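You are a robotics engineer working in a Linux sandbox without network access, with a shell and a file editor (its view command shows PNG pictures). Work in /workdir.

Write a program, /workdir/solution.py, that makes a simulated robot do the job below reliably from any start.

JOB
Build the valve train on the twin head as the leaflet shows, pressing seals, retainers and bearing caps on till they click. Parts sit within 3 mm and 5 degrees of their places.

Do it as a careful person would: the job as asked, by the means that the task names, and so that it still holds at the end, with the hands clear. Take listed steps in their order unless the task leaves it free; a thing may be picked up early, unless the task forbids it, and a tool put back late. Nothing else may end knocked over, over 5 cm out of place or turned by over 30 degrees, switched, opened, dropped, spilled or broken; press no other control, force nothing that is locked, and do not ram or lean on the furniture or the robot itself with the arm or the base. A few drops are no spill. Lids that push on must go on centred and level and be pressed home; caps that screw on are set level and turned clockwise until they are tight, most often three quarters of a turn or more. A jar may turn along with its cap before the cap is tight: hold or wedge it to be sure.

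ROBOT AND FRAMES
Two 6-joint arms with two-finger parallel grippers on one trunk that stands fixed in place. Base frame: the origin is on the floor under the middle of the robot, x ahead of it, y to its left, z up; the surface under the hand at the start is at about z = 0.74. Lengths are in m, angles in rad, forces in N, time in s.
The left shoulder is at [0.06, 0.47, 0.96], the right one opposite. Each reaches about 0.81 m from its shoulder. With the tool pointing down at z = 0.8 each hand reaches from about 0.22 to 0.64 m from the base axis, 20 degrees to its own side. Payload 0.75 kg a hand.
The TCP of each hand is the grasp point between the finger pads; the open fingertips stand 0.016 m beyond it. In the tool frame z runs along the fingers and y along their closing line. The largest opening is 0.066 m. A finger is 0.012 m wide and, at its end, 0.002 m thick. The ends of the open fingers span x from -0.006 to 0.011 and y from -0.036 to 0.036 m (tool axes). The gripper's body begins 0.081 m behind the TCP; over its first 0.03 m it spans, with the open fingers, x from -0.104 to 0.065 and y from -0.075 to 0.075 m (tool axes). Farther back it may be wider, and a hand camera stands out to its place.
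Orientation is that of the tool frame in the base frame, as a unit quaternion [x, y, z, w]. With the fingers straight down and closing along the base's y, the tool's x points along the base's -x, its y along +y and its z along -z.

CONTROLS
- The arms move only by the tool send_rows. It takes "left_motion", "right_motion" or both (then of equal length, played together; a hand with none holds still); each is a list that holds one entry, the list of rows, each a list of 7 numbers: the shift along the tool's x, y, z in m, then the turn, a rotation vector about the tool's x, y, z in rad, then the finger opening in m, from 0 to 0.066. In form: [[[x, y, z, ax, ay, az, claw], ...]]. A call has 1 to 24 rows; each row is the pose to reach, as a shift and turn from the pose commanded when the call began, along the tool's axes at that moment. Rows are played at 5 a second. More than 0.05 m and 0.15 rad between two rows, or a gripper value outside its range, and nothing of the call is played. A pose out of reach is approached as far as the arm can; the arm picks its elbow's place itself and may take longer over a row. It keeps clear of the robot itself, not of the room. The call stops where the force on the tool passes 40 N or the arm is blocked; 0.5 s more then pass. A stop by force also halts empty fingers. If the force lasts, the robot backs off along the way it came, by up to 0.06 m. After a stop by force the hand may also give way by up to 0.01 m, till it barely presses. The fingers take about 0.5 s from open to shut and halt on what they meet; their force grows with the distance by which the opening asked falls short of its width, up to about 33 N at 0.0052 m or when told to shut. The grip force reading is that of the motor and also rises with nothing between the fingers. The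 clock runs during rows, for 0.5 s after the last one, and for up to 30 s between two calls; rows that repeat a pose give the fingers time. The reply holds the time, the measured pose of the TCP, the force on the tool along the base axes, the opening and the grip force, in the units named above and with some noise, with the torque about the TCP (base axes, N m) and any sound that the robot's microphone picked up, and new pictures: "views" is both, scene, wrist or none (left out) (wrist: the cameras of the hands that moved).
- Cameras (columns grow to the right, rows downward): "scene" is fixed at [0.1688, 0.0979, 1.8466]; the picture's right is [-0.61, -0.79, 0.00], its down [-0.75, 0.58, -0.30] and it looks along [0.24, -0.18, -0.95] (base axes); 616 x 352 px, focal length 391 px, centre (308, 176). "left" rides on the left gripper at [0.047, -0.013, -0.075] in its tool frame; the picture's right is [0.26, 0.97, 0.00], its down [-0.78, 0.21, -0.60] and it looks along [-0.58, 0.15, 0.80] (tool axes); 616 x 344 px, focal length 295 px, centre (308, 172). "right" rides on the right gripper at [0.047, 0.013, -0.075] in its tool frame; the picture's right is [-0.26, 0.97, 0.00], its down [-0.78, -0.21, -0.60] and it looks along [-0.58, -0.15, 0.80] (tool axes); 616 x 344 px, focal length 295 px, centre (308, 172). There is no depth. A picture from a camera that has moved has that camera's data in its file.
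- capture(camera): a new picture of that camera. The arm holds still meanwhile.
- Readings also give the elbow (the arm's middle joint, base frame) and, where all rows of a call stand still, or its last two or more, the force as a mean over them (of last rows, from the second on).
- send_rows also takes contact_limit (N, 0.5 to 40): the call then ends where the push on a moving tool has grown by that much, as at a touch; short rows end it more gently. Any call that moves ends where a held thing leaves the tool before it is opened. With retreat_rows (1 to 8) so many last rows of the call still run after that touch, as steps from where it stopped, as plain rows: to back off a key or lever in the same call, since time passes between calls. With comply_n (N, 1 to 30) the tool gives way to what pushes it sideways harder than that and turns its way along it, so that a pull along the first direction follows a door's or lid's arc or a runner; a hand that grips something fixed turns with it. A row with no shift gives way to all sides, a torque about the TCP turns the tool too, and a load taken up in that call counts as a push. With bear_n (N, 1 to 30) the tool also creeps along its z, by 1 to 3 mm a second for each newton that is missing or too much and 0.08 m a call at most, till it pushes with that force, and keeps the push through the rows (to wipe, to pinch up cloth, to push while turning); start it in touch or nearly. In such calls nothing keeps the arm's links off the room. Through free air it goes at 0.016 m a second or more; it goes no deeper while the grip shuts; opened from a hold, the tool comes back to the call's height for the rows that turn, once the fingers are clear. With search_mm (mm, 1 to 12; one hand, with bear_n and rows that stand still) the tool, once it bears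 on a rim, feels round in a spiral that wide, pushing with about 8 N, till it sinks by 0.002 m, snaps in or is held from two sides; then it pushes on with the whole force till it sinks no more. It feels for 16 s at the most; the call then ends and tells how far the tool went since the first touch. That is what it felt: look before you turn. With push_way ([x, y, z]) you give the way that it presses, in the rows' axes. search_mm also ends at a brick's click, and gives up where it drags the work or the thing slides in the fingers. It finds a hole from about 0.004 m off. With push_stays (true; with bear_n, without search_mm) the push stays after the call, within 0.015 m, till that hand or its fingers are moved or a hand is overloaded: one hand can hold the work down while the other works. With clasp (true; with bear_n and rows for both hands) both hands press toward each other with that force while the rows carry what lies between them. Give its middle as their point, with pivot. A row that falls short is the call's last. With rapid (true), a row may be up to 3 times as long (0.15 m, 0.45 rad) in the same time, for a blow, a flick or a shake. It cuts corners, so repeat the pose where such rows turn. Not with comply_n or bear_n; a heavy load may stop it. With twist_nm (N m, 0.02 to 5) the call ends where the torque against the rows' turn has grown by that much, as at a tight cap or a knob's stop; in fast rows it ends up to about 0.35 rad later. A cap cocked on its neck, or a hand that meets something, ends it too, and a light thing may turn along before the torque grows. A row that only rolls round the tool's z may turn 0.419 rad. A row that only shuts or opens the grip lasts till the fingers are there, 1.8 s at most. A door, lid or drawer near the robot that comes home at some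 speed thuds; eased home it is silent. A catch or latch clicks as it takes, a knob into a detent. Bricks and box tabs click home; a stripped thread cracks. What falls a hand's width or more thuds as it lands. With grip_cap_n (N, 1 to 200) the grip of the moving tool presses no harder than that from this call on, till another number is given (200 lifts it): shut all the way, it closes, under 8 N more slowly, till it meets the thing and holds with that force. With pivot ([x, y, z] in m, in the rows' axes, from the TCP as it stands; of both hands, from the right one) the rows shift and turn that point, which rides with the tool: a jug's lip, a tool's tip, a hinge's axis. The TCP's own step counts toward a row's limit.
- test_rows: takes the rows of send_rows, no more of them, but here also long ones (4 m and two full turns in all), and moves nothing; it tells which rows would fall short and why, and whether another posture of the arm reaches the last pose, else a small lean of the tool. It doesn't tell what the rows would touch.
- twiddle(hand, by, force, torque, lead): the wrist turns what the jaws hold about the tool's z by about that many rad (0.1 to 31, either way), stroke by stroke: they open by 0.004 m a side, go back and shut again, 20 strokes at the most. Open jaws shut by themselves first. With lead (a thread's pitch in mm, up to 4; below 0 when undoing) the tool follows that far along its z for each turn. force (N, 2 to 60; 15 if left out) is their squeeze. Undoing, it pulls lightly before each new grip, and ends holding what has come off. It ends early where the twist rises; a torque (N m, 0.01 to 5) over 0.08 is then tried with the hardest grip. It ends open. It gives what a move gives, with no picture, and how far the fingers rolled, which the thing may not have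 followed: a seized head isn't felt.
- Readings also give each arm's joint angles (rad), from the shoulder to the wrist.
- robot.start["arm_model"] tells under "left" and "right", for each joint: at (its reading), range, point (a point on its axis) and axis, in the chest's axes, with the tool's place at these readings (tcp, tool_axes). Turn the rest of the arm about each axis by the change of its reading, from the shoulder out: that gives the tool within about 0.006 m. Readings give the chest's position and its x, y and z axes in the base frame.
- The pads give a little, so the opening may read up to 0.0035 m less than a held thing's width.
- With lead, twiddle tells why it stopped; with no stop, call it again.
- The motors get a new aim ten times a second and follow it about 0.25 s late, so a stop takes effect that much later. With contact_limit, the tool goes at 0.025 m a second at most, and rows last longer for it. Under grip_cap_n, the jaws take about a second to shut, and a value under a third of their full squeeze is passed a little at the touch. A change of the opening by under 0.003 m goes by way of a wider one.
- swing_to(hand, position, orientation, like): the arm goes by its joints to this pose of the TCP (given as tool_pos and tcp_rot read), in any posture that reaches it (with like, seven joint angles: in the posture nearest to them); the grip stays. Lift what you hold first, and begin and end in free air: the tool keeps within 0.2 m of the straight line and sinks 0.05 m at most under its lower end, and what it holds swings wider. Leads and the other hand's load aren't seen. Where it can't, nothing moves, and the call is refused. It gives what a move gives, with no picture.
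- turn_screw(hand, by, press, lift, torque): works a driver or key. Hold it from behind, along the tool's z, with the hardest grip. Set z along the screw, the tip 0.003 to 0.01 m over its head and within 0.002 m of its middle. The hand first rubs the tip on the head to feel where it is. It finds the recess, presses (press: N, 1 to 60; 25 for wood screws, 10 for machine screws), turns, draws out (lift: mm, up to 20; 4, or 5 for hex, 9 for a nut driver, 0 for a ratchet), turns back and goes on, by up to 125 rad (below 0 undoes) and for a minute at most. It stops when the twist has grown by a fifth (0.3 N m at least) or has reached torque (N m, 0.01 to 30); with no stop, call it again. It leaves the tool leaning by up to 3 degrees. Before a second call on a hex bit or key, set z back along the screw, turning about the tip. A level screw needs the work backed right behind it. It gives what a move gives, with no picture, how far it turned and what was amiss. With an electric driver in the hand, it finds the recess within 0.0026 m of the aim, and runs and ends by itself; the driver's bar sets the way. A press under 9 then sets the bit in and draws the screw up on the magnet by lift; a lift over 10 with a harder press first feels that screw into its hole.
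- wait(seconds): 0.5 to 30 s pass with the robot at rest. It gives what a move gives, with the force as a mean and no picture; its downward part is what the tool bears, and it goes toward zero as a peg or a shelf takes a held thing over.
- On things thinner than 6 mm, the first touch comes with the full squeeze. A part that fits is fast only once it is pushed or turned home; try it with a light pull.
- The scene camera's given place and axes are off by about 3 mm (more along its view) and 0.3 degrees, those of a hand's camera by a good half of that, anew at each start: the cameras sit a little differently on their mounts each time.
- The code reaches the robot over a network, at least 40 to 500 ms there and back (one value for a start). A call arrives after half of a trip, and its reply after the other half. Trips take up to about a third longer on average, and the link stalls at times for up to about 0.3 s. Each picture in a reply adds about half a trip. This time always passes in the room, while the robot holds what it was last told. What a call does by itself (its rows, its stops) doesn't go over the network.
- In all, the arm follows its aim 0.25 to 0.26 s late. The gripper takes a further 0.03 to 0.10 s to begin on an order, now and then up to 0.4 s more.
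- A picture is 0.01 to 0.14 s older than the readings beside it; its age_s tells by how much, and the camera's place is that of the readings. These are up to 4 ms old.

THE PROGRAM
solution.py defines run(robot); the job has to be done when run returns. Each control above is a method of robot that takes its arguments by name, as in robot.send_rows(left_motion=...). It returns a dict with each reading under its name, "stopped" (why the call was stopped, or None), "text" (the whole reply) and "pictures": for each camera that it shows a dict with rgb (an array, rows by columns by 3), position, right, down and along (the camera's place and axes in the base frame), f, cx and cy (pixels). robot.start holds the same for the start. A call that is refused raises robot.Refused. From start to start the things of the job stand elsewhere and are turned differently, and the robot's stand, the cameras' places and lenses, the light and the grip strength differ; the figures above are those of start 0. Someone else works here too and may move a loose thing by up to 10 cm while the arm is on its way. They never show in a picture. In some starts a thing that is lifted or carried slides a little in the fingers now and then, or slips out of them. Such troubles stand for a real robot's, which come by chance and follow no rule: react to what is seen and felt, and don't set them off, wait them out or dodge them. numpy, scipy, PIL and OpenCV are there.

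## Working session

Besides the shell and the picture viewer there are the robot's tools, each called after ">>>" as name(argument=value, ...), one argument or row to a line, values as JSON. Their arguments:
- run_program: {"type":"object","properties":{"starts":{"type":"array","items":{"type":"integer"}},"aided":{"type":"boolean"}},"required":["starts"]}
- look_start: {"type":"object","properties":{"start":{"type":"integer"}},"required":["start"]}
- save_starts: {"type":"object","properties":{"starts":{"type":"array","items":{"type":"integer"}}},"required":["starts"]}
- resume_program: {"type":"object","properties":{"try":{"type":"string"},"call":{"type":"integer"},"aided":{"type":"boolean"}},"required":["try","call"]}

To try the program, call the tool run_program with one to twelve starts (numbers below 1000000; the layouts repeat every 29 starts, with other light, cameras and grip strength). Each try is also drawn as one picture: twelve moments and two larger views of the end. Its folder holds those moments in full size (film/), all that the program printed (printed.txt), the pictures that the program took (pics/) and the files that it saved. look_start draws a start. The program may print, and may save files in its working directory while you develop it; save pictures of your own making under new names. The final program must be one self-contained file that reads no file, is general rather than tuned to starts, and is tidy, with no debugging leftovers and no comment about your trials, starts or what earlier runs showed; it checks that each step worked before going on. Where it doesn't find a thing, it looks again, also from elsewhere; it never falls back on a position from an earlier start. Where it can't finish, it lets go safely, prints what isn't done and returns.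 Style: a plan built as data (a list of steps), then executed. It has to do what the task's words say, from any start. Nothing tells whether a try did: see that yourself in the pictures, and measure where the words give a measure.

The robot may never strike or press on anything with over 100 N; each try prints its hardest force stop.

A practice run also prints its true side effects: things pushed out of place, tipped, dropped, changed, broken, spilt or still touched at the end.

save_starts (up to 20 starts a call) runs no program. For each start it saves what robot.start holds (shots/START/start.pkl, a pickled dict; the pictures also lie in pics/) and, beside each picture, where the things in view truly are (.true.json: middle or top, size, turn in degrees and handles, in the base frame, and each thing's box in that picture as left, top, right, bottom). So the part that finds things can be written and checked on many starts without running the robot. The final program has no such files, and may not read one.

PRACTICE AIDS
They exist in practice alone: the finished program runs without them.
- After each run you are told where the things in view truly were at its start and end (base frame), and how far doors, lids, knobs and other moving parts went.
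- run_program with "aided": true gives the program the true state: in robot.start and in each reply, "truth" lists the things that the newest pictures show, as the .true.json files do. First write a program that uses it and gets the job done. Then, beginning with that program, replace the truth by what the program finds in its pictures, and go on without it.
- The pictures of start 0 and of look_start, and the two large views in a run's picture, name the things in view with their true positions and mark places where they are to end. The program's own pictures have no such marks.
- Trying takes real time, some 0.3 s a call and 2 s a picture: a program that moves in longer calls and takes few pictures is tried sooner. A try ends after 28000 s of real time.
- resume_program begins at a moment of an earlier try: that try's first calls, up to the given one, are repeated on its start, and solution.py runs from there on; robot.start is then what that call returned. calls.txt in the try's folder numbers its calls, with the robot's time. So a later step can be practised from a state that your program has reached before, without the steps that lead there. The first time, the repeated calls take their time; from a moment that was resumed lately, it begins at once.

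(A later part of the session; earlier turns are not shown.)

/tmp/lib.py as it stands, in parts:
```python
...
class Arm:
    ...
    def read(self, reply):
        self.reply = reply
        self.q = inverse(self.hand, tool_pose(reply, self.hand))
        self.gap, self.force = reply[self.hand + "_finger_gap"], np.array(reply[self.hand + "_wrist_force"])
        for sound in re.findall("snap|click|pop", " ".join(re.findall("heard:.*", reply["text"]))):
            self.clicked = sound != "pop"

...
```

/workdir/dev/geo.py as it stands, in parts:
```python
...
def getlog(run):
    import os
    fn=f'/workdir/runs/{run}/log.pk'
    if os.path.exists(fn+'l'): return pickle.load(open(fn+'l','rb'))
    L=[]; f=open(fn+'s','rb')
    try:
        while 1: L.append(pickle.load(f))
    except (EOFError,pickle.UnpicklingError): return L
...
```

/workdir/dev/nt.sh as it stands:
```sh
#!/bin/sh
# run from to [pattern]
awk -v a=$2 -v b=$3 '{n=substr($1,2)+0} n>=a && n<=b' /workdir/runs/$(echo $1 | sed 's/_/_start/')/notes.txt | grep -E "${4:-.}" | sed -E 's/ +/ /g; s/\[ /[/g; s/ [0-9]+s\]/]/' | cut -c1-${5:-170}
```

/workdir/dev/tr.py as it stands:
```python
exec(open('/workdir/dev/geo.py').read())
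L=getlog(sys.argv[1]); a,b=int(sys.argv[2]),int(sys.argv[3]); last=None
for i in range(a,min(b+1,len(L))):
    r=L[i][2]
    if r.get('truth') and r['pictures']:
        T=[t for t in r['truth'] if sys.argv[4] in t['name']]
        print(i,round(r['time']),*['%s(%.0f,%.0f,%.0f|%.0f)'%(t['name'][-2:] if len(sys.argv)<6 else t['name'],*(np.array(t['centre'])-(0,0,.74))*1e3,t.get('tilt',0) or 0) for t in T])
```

>>> run_program(
  starts=[19,20,44,58,60,63,65,66,68,69,70,72],
  aided=true,
)

```text
start 19: the program ran to its end; ended at 903 s after 579 calls; force stops 0; side effects: none; picture: runs/022_start19/film.png
truly, at the start (base frame, m): blue valve spring middle [0.385, 0.391, 0.758], turned -137.0 degrees; bucket tappet middle [0.231, 0.251, 0.752], turned 90.0 degrees; blue valve spring middle [0.284, 0.008, 0.758], turned 25.0 degrees; bucket tappet middle [0.505, 0.092, 0.758], turned -26.0 degrees; blue valve spring middle [0.324, 0.374, 0.758], turned 83.0 degrees; bucket tappet middle [0.554, -0.115, 0.752], turned -142.0 degrees; blue valve spring middle [0.263, 0.412, 0.758], turned -95.0 degrees; bucket tappet middle [0.335, 0.035, 0.752], turned -161.0 degrees; cam housing middle [0.333, -0.444, 0.764], turned 87.0 degrees; camshaft middle [0.436, -0.447, 0.77], turned -79.0 degrees; spring retainer middle [0.344, -0.021, 0.745], turned -144.0 degrees; spring retainer middle [0.576, 0.32, 0.745], turned 24.0 degrees; spring retainer middle [0.412, 0.265, 0.751], turned 78.0 degrees; stem seal middle [0.326, -0.097, 0.746], turned 114.0 degrees; spring retainer middle [0.247, -0.139, 0.745], turned -81.0 degrees; bearing cap middle [0.559, -0.322, 0.749], turned 148.0 degrees
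truly, at the end (base frame, m): bucket tappet middle [0.425, -0.037, 0.839], turned 150.0 degrees; bucket tappet middle [0.425, -0.079, 0.838], turned -57.0 degrees; bucket tappet middle [0.425, -0.121, 0.838], turned -128.0 degrees; bucket tappet middle [0.425, -0.163, 0.839], turned -131.0 degrees; cam housing middle [0.425, -0.1, 0.846], turned -90.0 degrees; camshaft middle [0.425, -0.105, 0.864], turned -90.0 degrees; bearing cap middle [0.425, -0.198, 0.872], turned -89.0 degrees; bearing cap middle [0.425, -0.002, 0.873], turned -89.0 degrees; camshaft rest middle [0.432, -0.443, 0.755], turned -79.0 degrees; kitting board middle [0.395, 0.2, 0.743], turned -90.0 degrees
Done: press the four stem seals on, green side up, till they click
Done: set the four valve springs over the stems
Done: press the four spring retainers on till they click
Done: set the cam housing on its dowels
Done: put the four tappets in, closed side up
Done: lay the camshaft in, its sprocket at the label's end
Done: press the two bearing caps on till they click

start 20: the program ran to its end; ended at 1092 s after 628 calls; force stops 0; side effects: none; picture: runs/022_start20/film.png
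truly, at the start (base frame, m): blue valve spring middle [0.365, 0.412, 0.764], turned -127.0 degrees; bucket tappet middle [0.54, 0.251, 0.758], turned -52.0 degrees; blue valve spring middle [0.26, 0.472, 0.758], turned 152.0 degrees; bucket tappet middle [0.523, 0.125, 0.752], turned -19.0 degrees; blue valve spring middle [0.601, 0.196, 0.758], turned -88.0 degrees; bucket tappet middle [0.563, 0.019, 0.752], turned 111.0 degrees; blue valve spring middle [0.321, -0.094, 0.758], turned 13.0 degrees; bucket tappet middle [0.399, 0.534, 0.752], turned 18.0 degrees; cam housing middle [0.259, -0.331, 0.764], turned -81.0 degrees; camshaft middle [0.407, -0.272, 0.77], turned -65.0 degrees; spring retainer middle [0.254, 0.037, 0.745], turned -139.0 degrees; stem seal middle [0.472, 0.494, 0.746], turned -176.0 degrees; spring retainer middle [0.322, -0.03, 0.745], turned 117.0 degrees; stem seal middle [0.581, 0.367, 0.746], turned 117.0 degrees; spring retainer middle [0.299, 0.171, 0.749], turned -44.0 degrees; spring retainer middle [0.316, 0.386, 0.751], turned -155.0 degrees
truly, at the end (base frame, m): bucket tappet middle [0.425, -0.021, 0.838], turned -82.0 degrees; bucket tappet middle [0.425, 0.021, 0.838], turned -34.0 degrees; bucket tappet middle [0.425, -0.063, 0.838], turned 33.0 degrees; cam housing middle [0.425, 0.0, 0.846], turned -90.0 degrees; camshaft middle [0.425, -0.004, 0.863], turned -90.0 degrees; bearing cap middle [0.425, 0.098, 0.872], turned 90.0 degrees; bearing cap middle [0.425, -0.098, 0.872], turned 90.0 degrees; kitting board middle [0.41, 0.295, 0.743], turned -93.0 degrees; camshaft rest middle [0.402, -0.269, 0.755], turned -65.0 degrees
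Done: press the four stem seals on, green side up, till they click
Done: set the four valve springs over the stems
Done: press the four spring retainers on till they click
Done: set the cam housing on its dowels
tappet: it has slipped out of the fingers
Done: put the four tappets in, closed side up
Done: lay the camshaft in, its sprocket at the label's end
Done: press the two bearing caps on till they click

start 44: the program ran to its end; ended at 819 s after 494 calls; force stops 0; side effects: none; picture: runs/022_start44/film.png
truly, at the start (base frame, m): blue valve spring middle [0.365, 0.116, 0.758], turned -102.0 degrees; bucket tappet middle [0.585, 0.43, 0.755], turned -44.0 degrees; blue valve spring middle [0.593, 0.118, 0.758], turned 152.0 degrees; bucket tappet middle [0.285, 0.141, 0.752], turned 131.0 degrees; blue valve spring middle [0.316, 0.384, 0.764], turned 91.0 degrees; bucket tappet middle [0.496, 0.492, 0.752], turned -86.0 degrees; blue valve spring middle [0.588, -0.091, 0.758], turned -144.0 degrees; bucket tappet middle [0.357, -0.039, 0.752], turned -105.0 degrees; cam housing middle [0.358, -0.351, 0.764], turned -96.0 degrees; camshaft middle [0.516, -0.291, 0.756], turned -94.0 degrees; stem seal middle [0.567, 0.29, 0.752], turned 49.0 degrees; spring retainer middle [0.53, 0.219, 0.751], turned 20.0 degrees; spring retainer middle [0.32, 0.296, 0.751], turned -108.0 degrees; stem seal middle [0.527, 0.259, 0.752], turned 175.0 degrees; spring retainer middle [0.505, 0.167, 0.748], turned -107.0 degrees; stem seal middle [0.371, 0.035, 0.746], turned -107.0 degrees
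truly, at the end (base frame, m): bucket tappet middle [0.475, 0.021, 0.838], turned -100.0 degrees; bucket tappet middle [0.475, -0.021, 0.838], turned 101.0 degrees; bucket tappet middle [0.475, -0.063, 0.838], turned -90.0 degrees; cam housing middle [0.475, 0.0, 0.846], turned -90.0 degrees; camshaft middle [0.475, -0.005, 0.863], turned -90.0 degrees; bearing cap middle [0.475, -0.098, 0.872], turned 90.0 degrees; bearing cap middle [0.475, 0.098, 0.872], turned 89.0 degrees; kitting board middle [0.445, 0.3, 0.743], turned -90.0 degrees; camshaft rest middle [0.445, -0.3, 0.755], turned -90.0 degrees
Done: press the four stem seals on, green side up, till they click
Done: set the four valve springs over the stems
Done: press the four spring retainers on till they click
Done: set the cam housing on its dowels
Done: put the four tappets in, closed side up
Done: lay the camshaft in, its sprocket at the label's end
Done: press the two bearing caps on till they click

start 58: the program ran to its end; ended at 1039 s after 595 calls; force stops 0; side effects: none; picture: runs/022_start58/film.png
truly, at the start (base frame, m): blue valve spring middle [0.502, 0.292, 0.764], turned 38.0 degrees; bucket tappet middle [0.292, 0.2, 0.752], turned 151.0 degrees; blue valve spring middle [0.289, 0.273, 0.758], turned 108.0 degrees; bucket tappet middle [0.331, 0.024, 0.752], turned -180.0 degrees; blue valve spring middle [0.569, 0.278, 0.764], turned 83.0 degrees; bucket tappet middle [0.4, 0.413, 0.752], turned -102.0 degrees; blue valve spring middle [0.359, 0.2, 0.764], turned -88.0 degrees; bucket tappet middle [0.439, 0.313, 0.758], turned -170.0 degrees; cam housing middle [0.339, -0.334, 0.764], turned -91.0 degrees; camshaft middle [0.445, -0.361, 0.77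], turned -102.0 degrees; stem seal middle [0.319, 0.345, 0.752], turned -105.0 degrees; spring retainer middle [0.371, 0.081, 0.745], turned -160.0 degrees; stem seal middle [0.618, 0.249, 0.746], turned 96.0 degrees; spring retainer middle [0.584, -0.082, 0.745], turned 162.0 degrees; spring retainer middle [0.381, 0.313, 0.751], turned -76.0 degrees; stem seal middle [0.317, -0.091, 0.746], turned 130.0 degrees
truly, at the end (base frame, m): bucket tappet middle [0.475, 0.013, 0.838], turned 46.0 degrees; bucket tappet middle [0.475, -0.113, 0.838], turned -179.0 degrees; bucket tappet middle [0.475, -0.029, 0.838], turned 141.0 degrees; bucket tappet middle [0.475, -0.071, 0.838], turned 84.0 degrees; cam housing middle [0.475, -0.05, 0.846], turned 90.0 degrees; camshaft middle [0.475, -0.055, 0.863], turned -90.0 degrees; bearing cap middle [0.475, 0.048, 0.872], turned 90.0 degrees; bearing cap middle [0.475, -0.148, 0.872], turned -90.0 degrees; camshaft rest middle [0.444, -0.356, 0.755], turned -102.0 degrees; kitting board middle [0.445, 0.25, 0.743], turned -90.0 degrees
Done: press the four stem seals on, green side up, till they click
Done: set the four valve springs over the stems
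spring retainer: it has slipped out of the fingers
Done: press the four spring retainers on till they click
Done: set the cam housing on its dowels
Done: put the four tappets in, closed side up
Done: lay the camshaft in, its sprocket at the label's end
Done: press the two bearing caps on till they click

start 60: the program ran to its end; ended at 1168 s after 554 calls; force stops 0; side effects: none; picture: runs/022_start60/film.png
truly, at the start (base frame, m): blue valve spring middle [0.399, 0.291, 0.758], turned 61.0 degrees; bucket tappet middle [0.523, 0.276, 0.752], turned 168.0 degrees; blue valve spring middle [0.241, 0.193, 0.758], turned 121.0 degrees; bucket tappet middle [0.383, 0.096, 0.758], turned 107.0 degrees; blue valve spring middle [0.507, -0.23, 0.758], turned 135.0 degrees; bucket tappet middle [0.591, -0.191, 0.752], turned 148.0 degrees; blue valve spring middle [0.434, 0.087, 0.764], turned -156.0 degrees; bucket tappet middle [0.525, -0.091, 0.752], turned 141.0 degrees; cam housing middle [0.286, -0.262, 0.764], turned 104.0 degrees; camshaft middle [0.446, -0.504, 0.77], turned -112.0 degrees; spring retainer middle [0.66, 0.174, 0.745], turned -124.0 degrees; spring retainer middle [0.273, -0.075, 0.745], turned -84.0 degrees; spring retainer middle [0.635, 0.072, 0.745], turned -58.0 degrees; spring retainer middle [0.597, -0.05, 0.745], turned -127.0 degrees; bearing cap middle [0.539, -0.325, 0.749], turned 39.0 degrees; bearing cap middle [0.329, -0.572, 0.749], turned 106.0 degrees
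truly, at the end (base frame, m): bucket tappet middle [0.425, -0.263, 0.838], turned 107.0 degrees; blue valve spring middle [0.425, -0.222, 0.82], turned -119.0 degrees; bucket tappet middle [0.425, -0.179, 0.838], turned 92.0 degrees; blue valve spring middle [0.425, -0.263, 0.82], turned 134.0 degrees; blue valve spring middle [0.425, -0.137, 0.82], turned -143.0 degrees; bucket tappet middle [0.425, -0.221, 0.838], turned -160.0 degrees; cam housing middle [0.425, -0.2, 0.846], turned -90.0 degrees; camshaft middle [0.425, -0.206, 0.863], turned -90.0 degrees; stem seal middle [0.425, -0.137, 0.812], turned 0.0 degrees; stem seal middle [0.425, -0.221, 0.812], turned 65.0 degrees; bearing cap middle [0.425, -0.102, 0.872], turned 90.0 degrees; bearing cap middle [0.425, -0.298, 0.872], turned 90.0 degrees; camshaft rest middle [0.445, -0.499, 0.755], turned -112.0 degrees
Done: press the four stem seals on, green side up, till they click
Done: set the four valve springs over the stems
Done: press the four spring retainers on till they click
Done: set the cam housing on its dowels
Done: put the four tappets in, closed side up
Done: lay the camshaft in, its sprocket at the label's end
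Done: press the two bearing caps on till they click

start 63: the program ran to its end; ended at 1002 s after 506 calls; force stops 0; side effects: none; picture: runs/022_start63/film.png
truly, at the start (base frame, m): blue valve spring middle [0.312, 0.27, 0.764], turned 42.0 degrees; bucket tappet middle [0.397, 0.166, 0.758], turned 4.0 degrees; blue valve spring middle [0.582, 0.014, 0.758], turned -9.0 degrees; bucket tappet middle [0.506, 0.004, 0.752], turned -53.0 degrees; blue valve spring middle [0.559, -0.131, 0.758], turned 117.0 degrees; bucket tappet middle [0.481, 0.131, 0.758], turned -153.0 degrees; blue valve spring middle [0.228, 0.149, 0.758], turned 169.0 degrees; bucket tappet middle [0.315, 0.004, 0.752], turned 162.0 degrees; cam housing middle [0.276, -0.408, 0.764], turned 74.0 degrees; camshaft middle [0.385, -0.429, 0.77], turned -87.0 degrees; stem seal middle [0.64, 0.232, 0.746], turned -47.0 degrees; spring retainer middle [0.385, 0.247, 0.751], turned -25.0 degrees; stem seal middle [0.547, -0.069, 0.746], turned -41.0 degrees; spring retainer middle [0.34, 0.069, 0.749], turned -107.0 degrees; stem seal middle [0.314, -0.159, 0.746], turned -14.0 degrees; spring retainer middle [0.253, 0.012, 0.745], turned 34.0 degrees
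truly, at the end (base frame, m): bucket tappet middle [0.425, -0.08, 0.838], turned -115.0 degrees; bucket tappet middle [0.425, -0.163, 0.838], turned -8.0 degrees; blue valve spring middle [0.425, -0.163, 0.82], turned 119.0 degrees; bucket tappet middle [0.425, -0.121, 0.838], turned 164.0 degrees; cam housing middle [0.425, -0.1, 0.846], turned -90.0 degrees; camshaft middle [0.425, -0.106, 0.863], turned -90.0 degrees; stem seal middle [0.425, -0.163, 0.812], turned -29.0 degrees; bearing cap middle [0.425, -0.002, 0.872], turned -89.0 degrees; bearing cap middle [0.425, -0.198, 0.872], turned 90.0 degrees; camshaft rest middle [0.381, -0.424, 0.755], turned -87.0 degrees; kitting board middle [0.395, 0.2, 0.743], turned -90.0 degrees
Done: press the four stem seals on, green side up, till they click
Done: set the four valve springs over the stems
Done: press the four spring retainers on till they click
Done: set the cam housing on its dowels
Done: put the four tappets in, closed side up
Done: lay the camshaft in, its sprocket at the label's end
Done: press the two bearing caps on till they click

start 65: the program ran to its end; ended at 1019 s after 557 calls; force stops 0; side effects: none; picture: runs/022_start65/film.png
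truly, at the start (base frame, m): blue valve spring middle [0.505, 0.269, 0.764], turned 124.0 degrees; bucket tappet middle [0.341, 0.388, 0.755], turned 155.0 degrees; blue valve spring middle [0.418, 0.327, 0.764], turned 76.0 degrees; bucket tappet middle [0.648, 0.282, 0.752], turned -14.0 degrees; bucket tappet middle [0.252, 0.141, 0.756], turned 103.0 degrees; blue valve spring middle [0.218, -0.136, 0.758], turned -1.0 degrees; bucket tappet middle [0.464, 0.334, 0.758], turned 12.0 degrees; cam housing middle [0.319, -0.404, 0.764], turned -87.0 degrees; camshaft middle [0.455, -0.359, 0.77], turned -102.0 degrees; spring retainer middle [0.584, 0.141, 0.745], turned -70.0 degrees; stem seal middle [0.439, 0.414, 0.746], turned -160.0 degrees; spring retainer middle [0.555, 0.085, 0.745], turned -98.0 degrees; spring retainer middle [0.566, 0.273, 0.745], turned -25.0 degrees; stem seal middle [0.368, 0.468, 0.746], turned -164.0 degrees; spring retainer middle [0.581, -0.096, 0.745], turned 135.0 degrees; bearing cap middle [0.303, -0.192, 0.749], turned 75.0 degrees
truly, at the end (base frame, m): bucket tappet middle [0.425, -0.113, 0.838], turned 3.0 degrees; bucket tappet middle [0.425, -0.029, 0.838], turned -44.0 degrees; bucket tappet middle [0.425, -0.071, 0.838], turned -137.0 degrees; bucket tappet middle [0.425, 0.013, 0.838], turned -30.0 degrees; cam housing middle [0.425, -0.05, 0.846], turned 90.0 degrees; camshaft middle [0.425, -0.055, 0.863], turned -90.0 degrees; bearing cap middle [0.425, -0.148, 0.872], turned 90.0 degrees; bearing cap middle [0.425, 0.048, 0.872], turned -90.0 degrees; camshaft rest middle [0.451, -0.354, 0.755], turned -102.0 degrees; kitting board middle [0.393, 0.25, 0.743], turned -90.0 degrees
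Done: press the four stem seals on, green side up, till they click
Done: set the four valve springs over the stems
spring retainer: it has slipped out of the fingers
Done: press the four spring retainers on till they click
Done: set the cam housing on its dowels
Done: put the four tappets in, closed side up
Done: lay the camshaft in, its sprocket at the label's end
Done: press the two bearing caps on till they click

start 66: the program ran to its end; ended at 951 s after 537 calls; force stops 0; side effects: none; picture: runs/022_start66/film.png
truly, at the start (base frame, m): blue valve spring middle [0.584, 0.162, 0.758], turned -67.0 degrees; bucket tappet middle [0.494, 0.274, 0.758], turned -145.0 degrees; blue valve spring middle [0.501, 0.067, 0.758], turned 7.0 degrees; bucket tappet middle [0.338, 0.264, 0.758], turned 46.0 degrees; blue valve spring middle [0.466, 0.53, 0.758], turned 10.0 degrees; bucket tappet middle [0.245, 0.308, 0.752], turned 93.0 degrees; blue valve spring middle [0.323, 0.007, 0.758], turned 168.0 degrees; bucket tappet middle [0.529, 0.513, 0.752], turned 161.0 degrees; cam housing middle [0.265, -0.373, 0.764], turned -88.0 degrees; camshaft middle [0.403, -0.278, 0.77], turned -99.0 degrees; stem seal middle [0.268, 0.471, 0.746], turned 81.0 degrees; spring retainer middle [0.245, 0.087, 0.745], turned 73.0 degrees; stem seal middle [0.407, 0.354, 0.752], turned -1.0 degrees; spring retainer middle [0.591, 0.283, 0.745], turned 24.0 degrees; stem seal middle [0.4, 0.495, 0.746], turned 25.0 degrees; spring retainer middle [0.243, -0.012, 0.745], turned -90.0 degrees
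truly, at the end (base frame, m): bucket tappet middle [0.425, -0.02, 0.838], turned -175.0 degrees; bucket tappet middle [0.425, -0.063, 0.838], turned 167.0 degrees; bucket tappet middle [0.425, 0.021, 0.838], turned 101.0 degrees; cam housing middle [0.425, 0.0, 0.846], turned 90.0 degrees; camshaft middle [0.425, -0.005, 0.863], turned -90.0 degrees; bearing cap middle [0.425, -0.098, 0.872], turned -90.0 degrees; bearing cap middle [0.425, 0.098, 0.872], turned 90.0 degrees; kitting board middle [0.395, 0.3, 0.743], turned -90.0 degrees; camshaft rest middle [0.402, -0.273, 0.755], turned -99.0 degrees
Done: press the four stem seals on, green side up, till they click
Done: set the four valve springs over the stems
Done: press the four spring retainers on till they click
Done: set the cam housing on its dowels
Done: put the four tappets in, closed side up
camshaft: it is not home in its seat
Done: lay the camshaft in, its sprocket at the label's end
Done: press the two bearing caps on till they click

start 68: the program ran to its end; ended at 1043 s after 603 calls; force stops 0; side effects: vt tappet2 on the floor; picture: runs/022_start68/film.png
truly, at the start (base frame, m): blue valve spring middle [0.461, 0.228, 0.764], turned -179.0 degrees; bucket tappet middle [0.638, 0.135, 0.752], turned 106.0 degrees; blue valve spring middle [0.3, 0.037, 0.758], turned 66.0 degrees; bucket tappet middle [0.493, 0.066, 0.756], turned -16.0 degrees; blue valve spring middle [0.629, 0.3, 0.758], turned 34.0 degrees; bucket tappet middle [0.314, 0.401, 0.752], turned 21.0 degrees; blue valve spring middle [0.37, -0.054, 0.758], turned -67.0 degrees; bucket tappet middle [0.573, -0.049, 0.752], turned -61.0 degrees; cam housing middle [0.333, -0.315, 0.764],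 turned -73.0 degrees; camshaft middle [0.448, -0.382, 0.77], turned -93.0 degrees; stem seal middle [0.274, 0.087, 0.746], turned 144.0 degrees; spring retainer middle [0.712, 0.382, 0.745], turned -89.0 degrees; stem seal middle [0.376, 0.2, 0.752], turned 31.0 degrees; spring retainer middle [0.579, 0.098, 0.751], turned -91.0 degrees; stem seal middle [0.635, 0.03, 0.746], turned -46.0 degrees; spring retainer middle [0.499, 0.404, 0.745], turned 111.0 degrees
truly, at the end (base frame, m): bucket tappet middle [0.475, -0.037, 0.838], turned 61.0 degrees; bucket tappet middle [0.475, -0.079, 0.838], turned 11.0 degrees; bucket tappet middle [0.475, -0.121, 0.838], turned 174.0 degrees; cam housing middle [0.475, -0.1, 0.846], turned -90.0 degrees; camshaft middle [0.475, -0.105, 0.863], turned -90.0 degrees; bearing cap middle [0.475, -0.198, 0.872], turned -89.0 degrees; camshaft rest middle [0.447, -0.377, 0.755], turned -93.0 degrees; kitting board middle [0.445, 0.2, 0.743], turned -90.0 degrees
stem seal: it has gone from under the fingers
Done: press the four stem seals on, green side up, till they click
Done: set the four valve springs over the stems
Done: press the four spring retainers on till they click
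Done: set the cam housing on its dowels
tappet: it has slipped out of the fingers
Done: put the four tappets in, closed side up
Done: lay the camshaft in, its sprocket at the label's end
Done: press the two bearing caps on till they click

start 69: the program ran to its end; ended at 1247 s after 677 calls; force stops 1, the hardest at 42 N; side effects: none; picture: runs/022_start69/film.png
truly, at the start (base frame, m): blue valve spring middle [0.535, 0.164, 0.764], turned 33.0 degrees; bucket tappet middle [0.474, 0.381, 0.756], turned -136.0 degrees; blue valve spring middle [0.399, 0.427, 0.758], turned 22.0 degrees; bucket tappet middle [0.392, 0.187, 0.758], turned -8.0 degrees; blue valve spring middle [0.626, 0.241, 0.758], turned -148.0 degrees; bucket tappet middle [0.592, 0.05, 0.752], turned -68.0 degrees; blue valve spring middle [0.375, -0.041, 0.758], turned 119.0 degrees; bucket tappet middle [0.643, 0.324, 0.752], turned -105.0 degrees; cam housing middle [0.339, -0.31, 0.764], turned -70.0 degrees; camshaft middle [0.566, -0.427, 0.756], turned 73.0 degrees; stem seal middle [0.534, 0.357, 0.752], turned 61.0 degrees; spring retainer middle [0.622, 0.12, 0.745], turned -160.0 degrees; stem seal middle [0.333, 0.389, 0.747], turned -7.0 degrees; spring retainer middle [0.333, 0.076, 0.745], turned -168.0 degrees; spring retainer middle [0.344, 0.293, 0.751], turned 44.0 degrees; spring retainer middle [0.496, 0.209, 0.751], turned -26.0 degrees
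truly, at the end (base frame, m): bucket tappet middle [0.475, -0.071, 0.839], turned 66.0 degrees; bucket tappet middle [0.475, -0.113, 0.838], turned -98.0 degrees; bucket tappet middle [0.475, -0.029, 0.838], turned -134.0 degrees; cam housing middle [0.475, -0.05, 0.846], turned 90.0 degrees; camshaft middle [0.475, -0.055, 0.863], turned -90.0 degrees; bearing cap middle [0.475, -0.148, 0.872], turned 90.0 degrees; bearing cap middle [0.475, 0.048, 0.872], turned -91.0 degrees; camshaft rest middle [0.445, -0.35, 0.755], turned -90.0 degrees; kitting board middle [0.445, 0.25, 0.743], turned -90.0 degrees
stem seal: the fingers met something on their way down
Done: press the four stem seals on, green side up, till they click
Done: set the four valve springs over the stems
Done: press the four spring retainers on till they click
cam housing: it has slipped out of the fingers
Done: set the cam housing on its dowels
Done: put the four tappets in, closed side up
Done: lay the camshaft in, its sprocket at the label's end
bearing cap: it has slipped out of the fingers
bearing cap: the fingers met something on their way down
Done: press the two bearing caps on till they click

start 70: the program ran to its end; ended at 1078 s after 598 calls; force stops 0; side effects: none; picture: runs/022_start70/film.png
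truly, at the start (base frame, m): blue valve spring middle [0.399, 0.129, 0.764], turned 98.0 degrees; bucket tappet middle [0.633, 0.049, 0.752], turned -167.0 degrees; blue valve spring middle [0.699, 0.139, 0.758], turned 0.0 degrees; bucket tappet middle [0.606, 0.272, 0.752], turned -36.0 degrees; blue valve spring middle [0.578, -0.126, 0.758], turned -93.0 degrees; bucket tappet middle [0.465, 0.327, 0.752], turned -127.0 degrees; blue valve spring middle [0.582, -0.175, 0.758], turned -44.0 degrees; bucket tappet middle [0.553, 0.017, 0.752], turned -82.0 degrees; cam housing middle [0.358, -0.312, 0.764], turned -86.0 degrees; camshaft middle [0.442, -0.43, 0.77], turned -90.0 degrees; stem seal middle [0.326, -0.126, 0.746], turned 164.0 degrees; spring retainer middle [0.292, 0.183, 0.751], turned 49.0 degrees; stem seal middle [0.291, 0.338, 0.746], turned -143.0 degrees; spring retainer middle [0.295, 0.249, 0.751], turned -47.0 degrees; spring retainer middle [0.434, 0.218, 0.751], turned -46.0 degrees; stem seal middle [0.358, 0.002, 0.746], turned 175.0 degrees
truly, at the end (base frame, m): bucket tappet middle [0.475, -0.213, 0.838], turned -174.0 degrees; blue valve spring middle [0.475, -0.129, 0.82], turned -29.0 degrees; cam housing middle [0.475, -0.15, 0.846], turned -90.0 degrees; camshaft middle [0.475, -0.155, 0.863], turned -90.0 degrees; stem seal middle [0.475, -0.129, 0.812], turned 164.0 degrees; bearing cap middle [0.475, -0.248, 0.872], turned -89.0 degrees; bearing cap middle [0.475, -0.052, 0.872], turned -89.0 degrees; camshaft rest middle [0.439, -0.425, 0.755], turned -90.0 degrees; kitting board middle [0.421, 0.176, 0.743], turned -89.0 degrees
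stem seal: it is not where it was seen
Done: press the four stem seals on, green side up, till they click
Done: set the four valve springs over the stems
Done: press the four spring retainers on till they click
Done: set the cam housing on its dowels
Done: put the four tappets in, closed side up
Done: lay the camshaft in, its sprocket at the label's end
Done: press the two bearing caps on till they click

start 72: the program ran to its end; ended at 912 s after 498 calls; force stops 0; side effects: none; picture: runs/022_start72/film.png
truly, at the start (base frame, m): blue valve spring middle [0.41, 0.344, 0.764], turned 139.0 degrees; bucket tappet middle [0.587, 0.173, 0.752], turned -131.0 degrees; blue valve spring middle [0.233, 0.384, 0.758], turned -18.0 degrees; bucket tappet middle [0.298, 0.534, 0.752], turned 41.0 degrees; blue valve spring middle [0.294, 0.114, 0.758], turned 164.0 degrees; bucket tappet middle [0.323, 0.318, 0.758], turned -175.0 degrees; blue valve spring middle [0.462, 0.305, 0.764], turned 92.0 degrees; bucket tappet middle [0.597, 0.258, 0.752], turned -88.0 degrees; cam housing middle [0.295, -0.309, 0.764], turned -102.0 degrees; camshaft middle [0.575, -0.268, 0.756], turned -3.0 degrees; spring retainer middle [0.624, 0.356, 0.745], turned -60.0 degrees; stem seal middle [0.473, 0.455, 0.746], turned 122.0 degrees; spring retainer middle [0.243, 0.18, 0.745], turned 156.0 degrees; stem seal middle [0.536, 0.315, 0.752], turned -35.0 degrees; spring retainer middle [0.286, -0.077, 0.745], turned 16.0 degrees; spring retainer middle [0.276, -0.014, 0.745], turned 147.0 degrees
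truly, at the end (base frame, m): bucket tappet middle [0.425, -0.063, 0.839], turned -161.0 degrees; bucket tappet middle [0.425, -0.021, 0.839], turned -125.0 degrees; bucket tappet middle [0.425, 0.063, 0.838], turned 154.0 degrees; bucket tappet middle [0.425, 0.021, 0.839], turned -120.0 degrees; cam housing middle [0.425, 0.0, 0.846], turned 90.0 degrees; camshaft middle [0.425, -0.005, 0.863], turned -90.0 degrees; bearing cap middle [0.425, 0.098, 0.872], turned 89.0 degrees; bearing cap middle [0.425, -0.098, 0.872], turned -90.0 degrees; camshaft rest middle [0.395, -0.3, 0.755], turned -90.0 degrees; kitting board middle [0.41, 0.298, 0.743], turned -91.0 degrees
stem seal: it has gone from under the fingers
Done: press the four stem seals on, green side up, till they click
Done: set the four valve springs over the stems
Done: press the four spring retainers on till they click
Done: set the cam housing on its dowels
Done: put the four tappets in, closed side up
Done: lay the camshaft in, its sprocket at the label's end
Done: press the two bearing caps on till they click
```

```bash
cd /workdir; export OMP_NUM_THREADS=1; grep -n "== tappet\|ASTRAY\|MISHAP" runs/022_start68/notes.txt; awk '/== tappet/{f=1} /== camshaft/{f=0} f' runs/022_start68/notes.txt | grep -v "travel\|centre" | cut -c1-160 | tail -62
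```

```text
76:[81 163s] ASTRAY it has gone from under the fingers
428:[411 664s] == tappet right cost 4.02 tilt 40.0 0.78(575,-49,11|1) to [34.   0.  73.9]
470:[444 726s] == tappet right cost 1.37 tilt 4.0 0.61(340,0,12|0) to [21.  0. 86.]
493:[463 755s] == tappet left cost 4.96 tilt 26.0 0.84(320,399,12|1) to [-63.   0.  86.]
502:[473 772s] ASTRAY it has slipped out of the fingers
509:[477 792s] == tappet left cost 4.37 tilt 26.0 0.87(643,129,12|1) to [-63.   0.  86.]
535:[497 823s] == tappet left cost 6.75 tilt 32.0 0.53(495,66,16|19) to [-21.   0.  86.]
[463 755s] confirm 0.72 44.01 0.57 42.13 [[ 0.9  0.1 -0.3]]
[463 755s] == tappet left cost 4.96 tilt 26.0 0.84(320,399,12|1) to [-63.   0.  86.]
[465 762s] spot 0.84(320,399,12|1) -> 0.64(319,401,11|0)
[465 762s] change [-0.9  1.6 -0.8  0.8  0.4 -0. ]
[466 763s] mouth 0.6 100.85 0.51 [ 0.3 -0.  -0.5 -0.3 -0.3  0. ]
[468 766s] at [-0.1  0.   0.5] [ 1.6 -2.   2.4]
[469 767s] shut 28.4 [ 0.2 -0.1  0.9]
[471 770s]   ! None heard: thud
[473 772s] ASTRAY it has slipped out of the fingers
[474 777s] spot 0.64(319,400,12|0) -> 0.33(445,316,18|1)
[475 783s] spot 0.64(319,400,12|0) -> 0.33(445,316,18|1)
[477 792s] spot 0.64(319,400,12|0) -> 0.33(445,316,18|1)
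[477 792s] == tappet left cost 4.37 tilt 26.0 0.87(643,129,12|1) to [-63.   0.  86.]
[478 797s] spot 0.87(643,129,12|1) -> 0.80(640,133,11|0)
[478 797s] change [-2.8  4.3 -1.3  0.6  0.1  0. ]
[479 799s] mouth 0.86 143.72 0.52 [ 0.1  0.  -0.   0.1  0.2  0. ]
[483 803s] at [1.2 0.2 1.3] [-9.4  5.9  1.7]
[484 804s] shut 28.8 [0.1 0.5 0.5]
[486 809s] hold 0.88 112.02 [-0.6  0.1  0.4  0.1 -0.  -0. ]
[486 809s] head 0.75 383.24 [-1.7 -0.6 -1.7  0.1  0.3  0. ]
[487 811s] hold 0.88 115.01 [ 0.1  0.  -0.2 -0.2  0.3  0.1]
[487 811s] head 0.64 332.55 [ 0.   0.6 -0.1 -0.1  0.  -0.1]
[488 812s] lower 25.34 [-0.2  1.1 24. ] [ 1.6 -2.   3. ]
[489 813s] lower 19.53 [-0.2  0.2 17.8] [-8.6  8.7 -0.3]
[490 815s] lower 13.3 [ 0.6 -1.  16.8] [ 1.  -0.4  2.4]
[491 816s] lower 12.34 [-0.4 -0.2  9.1] [-4.9  4.1  1.2]
[492 817s] lower 4.58 [ 0.1 -0.4  5.9] [ 0.9 -1.   3. ]
[493 818s] lower 4.04 [ 0.4 -0.9  3.6] [ 2.2 -2.2  6.4]
[493 818s] release 3.57 4.04 -0.0 0.0
[497 823s] head 0.77 912.3 [-0.8  0.2 -0.5  0.3 -0.4  0.1]
[497 823s] confirm 0.73 43.33 0.67 41.89 [[ 0.8 -0.2  0.1]]
[497 823s] == tappet left cost 6.75 tilt 32.0 0.53(495,66,16|19) to [-21.   0.  86.]
[498 826s] spot 0.53(495,66,16|19) -> 0.64(495,64,14|13)
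[498 826s] change [ 0.9 -2.8 -1.6 -6.1 -4.4 -1.1]
[499 828s] mouth 0.74 92.66 0.73 [-0.  -0.   0.5  1.2 -0.1  0. ]
[501 830s] at [-0.8  0.3 -0.2] [-7.   5.2  2.5]
[502 832s] shut 28.4 [-1.1  1.3 -0.5]
[504 837s] hold 0.81 105.48 [-1.7  0.1  0.9  0.3  2.8 -0.2]
[504 837s] head 0.59 349.9 [-1.9 -0.2 -1.   0.3  0.7 -0.1]
[505 838s] hold 0.81 105.28 [ 0.3 -0.1 -0.5  0.   0.2 -0. ]
[505 838s] head 0.49 283.46 [ 0.1  0.2  0.2 -0.3 -0.2  0.2]
[509 843s] lower 24.76 [ 0.9 -0.1 27.3] [-4.   6.1  0.4]
[510 845s] lower 22.79 [ 0.   0.3 21.3] [-4.8  7.2  0.1]
[511 846s] lower 16.83 [ 0.6 -1.  19.2] [-1.2  0.8  2.3]
[512 847s] lower 14.75 [ 0.  -0.1 12.9] [-4.2  6.   1.1]
[513 848s] lower 8.38 [-0.2 -0.4  7.7] [-0.8 -0.4  1.3]
[514 849s] lower 3.31 [ 0.1 -0.2  5.1] [ 1.7 -2.6  1.7]
[515 851s] lower 3.31 [ 0.2 -0.1  2.5] [ 1.5 -2.3  3.3]
[515 851s] release 2.47 3.31 0.0 -0.0
[519 857s] head 0.69 920.17 [-1.3  0.3 -1.1  0.  -0.1 -0.1]
[519 857s] confirm 0.85 46.92 0.35 41.4 [[ 0.2 -0.4  0. ]]
[532 890s] stock cam housing
[532 890s] stock camshaft 0.62(449,-384,31|0)
[532 890s] stock valve spring
[532 890s] stock stem seal
[532 890s] stock spring retainer
[532 890s] stock bearing cap 0.62(532,-477,10|1) 0.42(592,-122,9|1)
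[532 890s] stock tappet 0.44(475,-94,113|0) 0.43(474,-177,113|180) 0.31(477,-166,98|8) 0.19(474,-65,114|180)
[533 908s] head 0.75 853.98 [ 0.1 -0.2 -0.3 -0.2 -0.3 -0. ]
[533 908s] confirm 0.25 14.88 0.48 41.99 [[-1.  -0.8  1.9]]
[534 913s] head 0.71 640.8 [-0.2  0.5 -0.7  0.   0.3  0.1]
[534 913s] confirm 0.35 21.28 0.25 33.06 [[-0.1 -0.2  0. ]]
```

```bash
cd /workdir && export OMP_NUM_THREADS=1; python dev/tr.py 022_start68 463 540 tappet x | cut -c1-200 | head -14; dev/nt.sh 022_68 468 478 '.' 200; grep -n "47[0-4]" runs/022_start68/calls.txt | cut -c1-200 | head -6; python dev/mk_view.py 3 1 0 022_68:466,474,475,477,533,534 2>&1 | tail -3
```

```text
463 755 bucket tappet(638,135,12|0) bucket tappet(493,66,16|17) bucket tappet(314,401,12|0) bucket tappet(476,-121,98|0)
465 762 bucket tappet(638,135,12|0) bucket tappet(493,66,16|17) bucket tappet(314,401,12|0) bucket tappet(476,-121,98|0)
466 763 bucket tappet(638,135,12|0) bucket tappet(493,66,16|17) bucket tappet(314,401,12|0) bucket tappet(476,-121,98|0)
474 777 bucket tappet(638,135,12|0) bucket tappet(493,66,16|17) bucket tappet(27,269,-728|180) bucket tappet(476,-121,98|0)
475 783 bucket tappet(638,135,12|0) bucket tappet(493,66,16|17) bucket tappet(27,269,-728|180) bucket tappet(476,-121,98|0)
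477 792 bucket tappet(638,135,12|0) bucket tappet(493,66,16|17) bucket tappet(27,269,-728|180) bucket tappet(476,-121,98|0)
478 797 bucket tappet(638,135,12|0) bucket tappet(493,66,16|17) bucket tappet(27,269,-728|180) bucket tappet(476,-121,98|0)
479 799 bucket tappet(638,135,12|0) bucket tappet(493,66,16|17) bucket tappet(27,269,-728|180) bucket tappet(476,-121,98|0)
486 809 bucket tappet(474,-41,147|1) bucket tappet(493,66,16|17) bucket tappet(27,269,-728|180) bucket tappet(476,-121,98|0)
487 811 bucket tappet(475,-36,128|0) bucket tappet(493,66,16|17) bucket tappet(27,269,-728|180) bucket tappet(476,-121,98|0)
497 823 bucket tappet(476,-37,98|0) bucket tappet(493,66,16|17) bucket tappet(27,269,-728|180) bucket tappet(476,-121,98|0)
498 826 bucket tappet(476,-37,98|0) bucket tappet(493,66,16|17) bucket tappet(27,269,-728|180) bucket tappet(476,-121,98|0)
499 828 bucket tappet(476,-37,98|0) bucket tappet(493,66,16|17) bucket tappet(27,269,-728|180) bucket tappet(476,-121,98|0)
504 837 bucket tappet(476,-37,98|0) bucket tappet(476,-80,142|3) bucket tappet(27,269,-728|180) bucket tappet(476,-121,98|0)
[468] at [-0.1 0. 0.5] [1.6 -2. 2.4]
[469] shut 28.4 [0.2 -0.1 0.9]
[471] ! None heard: thud
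[473] ASTRAY it has slipped out of the fingers
[473] travel left 0.0 16 26.41
[474] spot 0.64(319,400,12|0) -> 0.33(445,316,18|1)
[474] travel left 0.0 23 38.0
[475] spot 0.64(319,400,12|0) -> 0.33(445,316,18|1)
[475] travel left 0.0 35 38.0
[477] spot 0.64(319,400,12|0) -> 0.33(445,316,18|1)
[477] == tappet left cost 4.37 tilt 26.0 0.87(643,129,12|1) to [-63. 0. 86.]
[477] travel left 0.0 13 7.85
[478] spot 0.87(643,129,12|1) -> 0.80(640,133,11|0)
[478] change [-2.8 4.3 -1.3 0.6 0.1 0. ]
281:281 470.8 s send_rows
282:282 472.0 s send_rows
283:283 473.2 s send_rows
284:284 474.4 s send_rows
470:470 768.4 s send_rows
471:471 770.0 s send_rows
```

View /workdir/v/a.png

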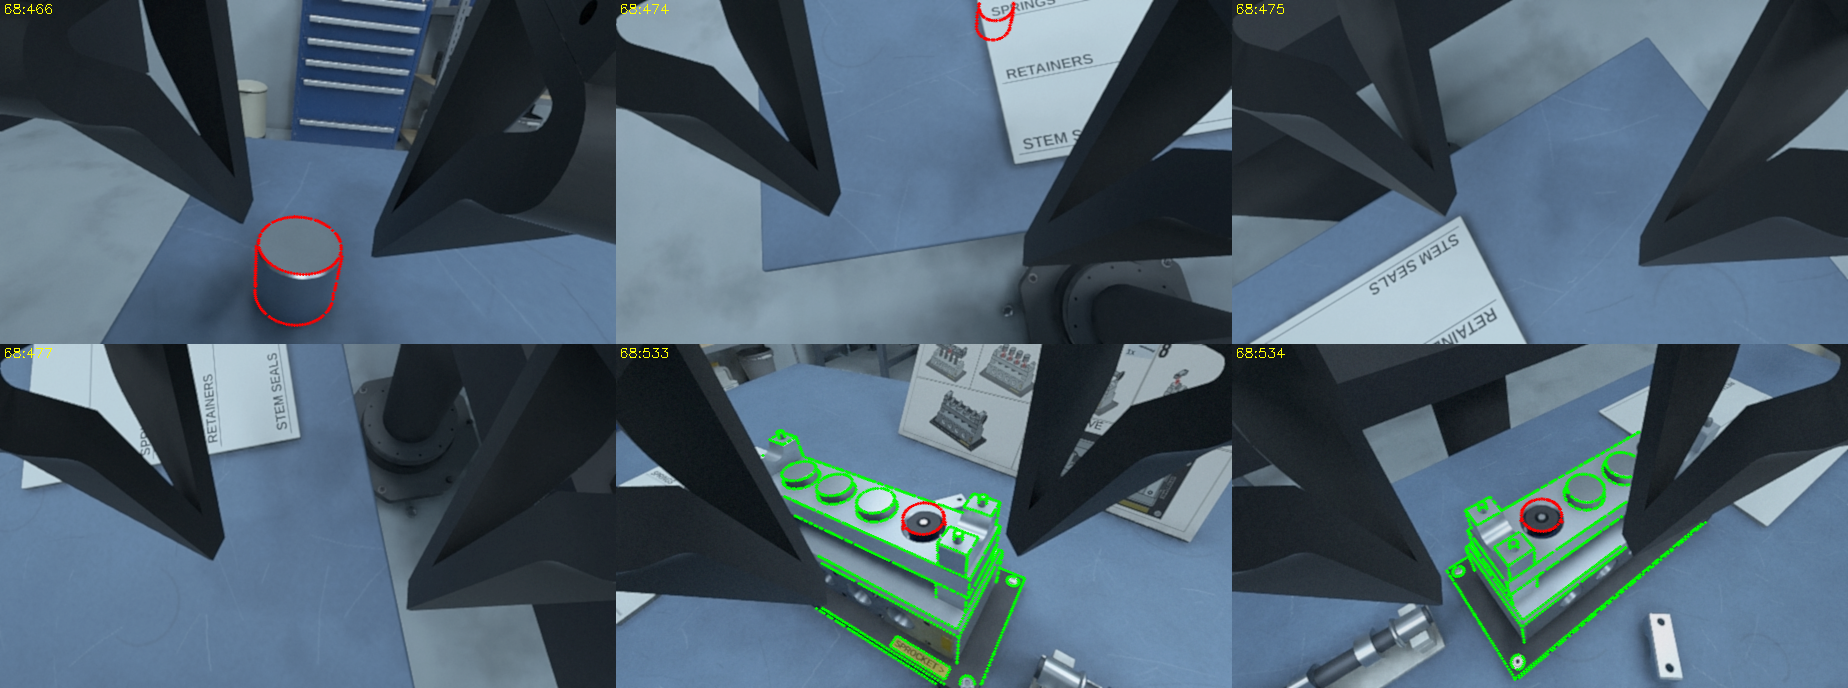

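```bash
cd /workdir && export OMP_NUM_THREADS=1; cat dev/geo.py | head -30; cat dev/x3.py; python - <<'E'
exec(open('/workdir/dev/geo.py').read())
L=getlog('022_start68')
print(type(L),len(L))
for i in range(468,474):
    e=L[i]
    print(i,type(e), [type(x) for x in e] if isinstance(e,(tuple,list)) else list(e))
E
```

```text
import sys,glob,pickle,json
src=''.join(open(f).read() for f in sorted(glob.glob('/workdir/src/*.py'))); exec(src)
sys.path.insert(0,'/workdir/dev'); import kin
np.set_printoptions(precision=2,suppress=True,linewidth=180)
def darkmask(v):
    g=cv2.GaussianBlur(v.rgb.max(2),(0,0),1.5); return g
def draw(v,bodies,blockers=(),s=3,box=None,col=(0,0,255),im=None):
    if im is None: im=cv2.resize((255*(v.rgb[...,::-1]/255)**.8).astype(np.uint8),None,fx=s,fy=s,interpolation=cv2.INTER_CUBIC)
    p,u,n=visible_edges(v,bodies,blockers)
    for a in u: cv2.circle(im,tuple(np.rint(((a+.5)*s-.5)*4).astype(int)),4,col,-1,cv2.LINE_AA,2)
    if box=='auto':
        lo=np.maximum(u.min(0)-8,0).astype(int)*s; hi=(u.max(0)+8).astype(int)*s; im=im[lo[1]:hi[1],lo[0]:hi[0]]
    return im
def tile(ims,cols,fn,rot=True):
    H=max(i.shape[0] for i in ims);W=max(i.shape[1] for i in ims)
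    ims=[cv2.copyMakeBorder(np.ascontiguousarray(i[::-1,::-1]) if rot else i,0,H-i.shape[0],0,W-i.shape[1],0) for i in ims]
    while len(ims)%cols: ims.append(ims[0]*0)
    cv2.imwrite(fn,np.vstack([np.hstack(ims[i:i+cols]) for i in range(0,len(ims),cols)]))

def load(run,tags=None):
    """[(tag,hand,view,reply)] with calibrated mounts and finger masks"""
    L=pickle.load(open(f'/workdir/runs/{run}/log.pkl','rb')); M={h:find_mount(L[0][1],h) for h in HANDS}; out=[]
    for e in L:
        t,r=e[:2]
        for h in HANDS:
            if h in r.get('pictures',{}) and h+'_tool_pos' in r and (tags is None or t in tags):
                v=View(r['pictures'][h]); v.mount=M[h]; v.tool=tool_pose(r,h); v.pose=v.told=v.tool@M[h]; cover_fingers(v,M[h],r[h+'_finger_gap']); v.hand=h; v.reply=r; v.tag=t; out.append(v)
    return out
def refine(make,P,free,obs,reaches=(4,3,2,2),prior=3.0,paint=plain,pp=(.02,.1)):
    """make(P)->[(shape,pose)]; obs=[[view,pose]] ; refines P[free] and the poses"""

import pickle,sys,time
SPY=None
U6=np.array([MM]*3+[DEG]*3)
def brief(p): return '%.2f(%.0f,%.0f,%.0f|%.0f)'%(p.score,*(p.middle-(0,0,TABLE))/MM,p.lean/DEG)
def fmt(a):
    with np.printoptions(precision=1,suppress=True,linewidth=200): return ' '.join(str(round(float(x),2) if isinstance(x,(float,np.floating)) else x).replace('\n','') for x in a)
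def note(*a):
    if SPY: print(f'[{SPY.n} {SPY.t:.0f}s]',fmt(a),file=SPY.f,flush=True)
def shape_name(s): return next(n for n,v in globals().items() if n.isupper() and (v is s or getattr(v,'shape',None) is s))
def mark(view,what,pose,blockers=()):
    if SPY:
        B=[(what.shape,pose)] if isinstance(what,Looks) else [(s,pose@p) for s,p in what]
        pk=lambda B:[(shape_name(s),p.p,p.r) for s,p in B]
        SPY.marks.append((SPY.n,view.arm.hand,view.pose.p,view.pose.r,view.mat,pk(B),pk(blockers)))
class Spy:
    """dev only: logs every call"""
    def __init__(s,robot):
        s.r=robot; s.start=robot.start; s.Refused=robot.Refused; s.n=0; s.marks=[]; s.lf=open('log.pks','wb'); s.keep('start',{},robot.start); s.f=open('notes.txt','w')
    def keep(s,name,kw,r):
        q={k:v for k,v in r.items() if k!='pictures'}; q['pictures']={c:{k:v for k,v in p.items() if k!='rgb'} for c,p in (r.get('pictures') or {}).items()}
        pickle.dump((name,kw,q),s.lf); s.lf.flush(); s.t=r.get('time',0)
    def __getattr__(s,name):
        def call(**kw):
            try: r=getattr(s.r,name)(**kw)
            except s.Refused as e: note('  REFUSED',name,str(e)[:300]); raise
            s.n+=1; s.keep(name,kw,r)
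            x=[l for l in r['text'].split('\n') if not l.startswith(('left_','right_','chest','time','taken','stops so')) and 'joints allow' not in l and l.strip()]
            if x or r.get('stopped'): note('  !',r.get('stopped'),' / '.join(x)[:300])
            return r
        return call
def spied(run):
    def wrapped(robot):
        global SPY
        SPY=Spy(robot); init=Workplace.__init__
        def keep(s,r): init(s,r); SPY.place=s
        Workplace.__init__=keep
        try: run(SPY)
        finally:
            note('cpu',time.process_time()); w=SPY.place.world
            pickle.dump(dict(marks=SPY.marks,errors=[a.errors for a in SPY.place.arms],head=w.head and (w.head.p,w.head.r),fixtures=[(shape_name(s),p.p,p.r) for s,p in w.fixtures]),open('marks.pkl','wb'))
    return wrapped
<class 'list'> 604
468 <class 'tuple'> [<class 'str'>, <class 'dict'>, <class 'dict'>]
469 <class 'tuple'> [<class 'str'>, <class 'dict'>, <class 'dict'>]
470 <class 'tuple'> [<class 'str'>, <class 'dict'>, <class 'dict'>]
471 <class 'tuple'> [<class 'str'>, <class 'dict'>, <class 'dict'>]
472 <class 'tuple'> [<class 'str'>, <class 'dict'>, <class 'dict'>]
473 <class 'tuple'> [<class 'str'>, <class 'dict'>, <class 'dict'>]
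```

```bash
cd /workdir && export OMP_NUM_THREADS=1; python - <<'E'
exec(open('/workdir/dev/geo.py').read())
L=getlog('022_start68')
for i in range(468,474):
    n,kw,r=L[i]; rows=kw.get('left_motion',[[]])[0]
    print(i,n,len(rows),r['time'],np.array(r['left_tool_pos']),r['left_finger_gap'],r['left_grip_force'],r['stopped'],[l for l in r['text'].split('\n') if 'heard' in l])
E
dev/nt.sh 022_68 463 474 'travel|table' 100; grep table runs/022_start68/notes.txt | head -1; echo; echo 66; dev/nt.sh 022_66 440 500 '==|ASTRAY|confirm|release|swing|hold|spot' 170 | tail -24
```

```text
468 send_rows 3 765.6 [0.31 0.4  0.77] 0.0439 0.1 None []
469 send_rows 2 766.8 [0.31 0.4  0.77] 0.0284 33.0 None []
470 send_rows 5 768.4 [0.31 0.4  0.84] 0.0 0.0 None []
471 send_rows 2 770.0 [0.31 0.4  0.84] 0.036 0.0 None ['heard: thud']
472 send_rows 1 770.9 [0.31 0.4  0.85] 0.036 0.1 None []
473 send_rows 2 772.5 [0.31 0.4  0.85] 0.0659 0.1 None []
[463] travel right 0.0 10 38.0
[464] travel left 0.0 12 8.1
[473] travel left 0.0 16 26.41
[474] travel left 0.0 23 38.0
[14 33s] table [[ 255. -600.] [ 695.  555.]]

66
[443] hold 0.72 249.65 [-0.6 0.1 0.5 0. -0.6 0.1]
[444] hold 0.73 253.03 [0.1 -0. -0.1 0. 0. 0. ]
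[448] release 3.17 -1.5 -4.12 4.12
[452] confirm 0.64 414.39 6.21 43.32 [[-0.5 -3.1 0.3] [-1.6 -2.9 9.8]]
[454] confirm 0.73 409.57 8.28 43.44 [[-0.5 -2.2 1. ] [-0.2 -2. 8.5]]
[456] confirm 0.73 372.98 1.41 42.67 [[0.1 -2.8 0.6] [0.1 -2.7 10.1]]
[456] ASTRAY it is not home in its seat
[457] spot 0.70(418,-10,124|0) -> 0.53(418,-13,126|1)
[459] spot 0.70(418,-10,124|0) -> 0.49(418,-13,126|1)
[460] spot 0.70(418,-10,124|0) -> 0.49(418,-13,126|1)
[461] confirm 0.65 396.27 6.3 43.55 [[-0.5 -3.1 0.6] [-1.6 -2.9 9.9]]
[463] confirm 0.72 408.65 8.4 43.62 [[-0.5 -3.2 0.2] [-0.3 -3.1 8. ]]
[465] confirm 0.69 356.04 1.3 42.72 [[0.2 -3.1 0.9] [0.3 -2.9 10.8]]
[465] == camshaft right cost 2.79 tilt 13.0 0.49(418,-13,126|1) to [0. 0. 123.7]
[466] spot 0.49(418,-13,126|1) -> 0.61(417,-14,129|2)
[468] spot 0.49(418,-13,126|1) -> 0.54(418,-14,129|3)
[475] hold 0.69 242.22 [0.1 0.1 -0.3 0. -0.2 0.1]
[476] hold 0.69 241.88 [0. 0. -0.1 -0. -0. -0. ]
[480] release 1.61 -1.5 0.83 -0.83
[484] confirm 0.58 380.24 1.18 42.35 [[-0.6 -0.8 0.1] [-2. -0.8 2. ]]
[484] == bearing cap right cost 0.24 tilt 4.0 0.71(512,-212,9|1) to [98.2 0. 123.7]
[485] spot 0.71(512,-212,9|1) -> 0.86(512,-212,9|1)
[491] hold 0.76 147.48 [-1. -0.1 0. 0.8 -0.3 0.3]
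[492] hold 0.68 132.5 [0.1 0.1 -0.1 0. 0. -0.1]
```

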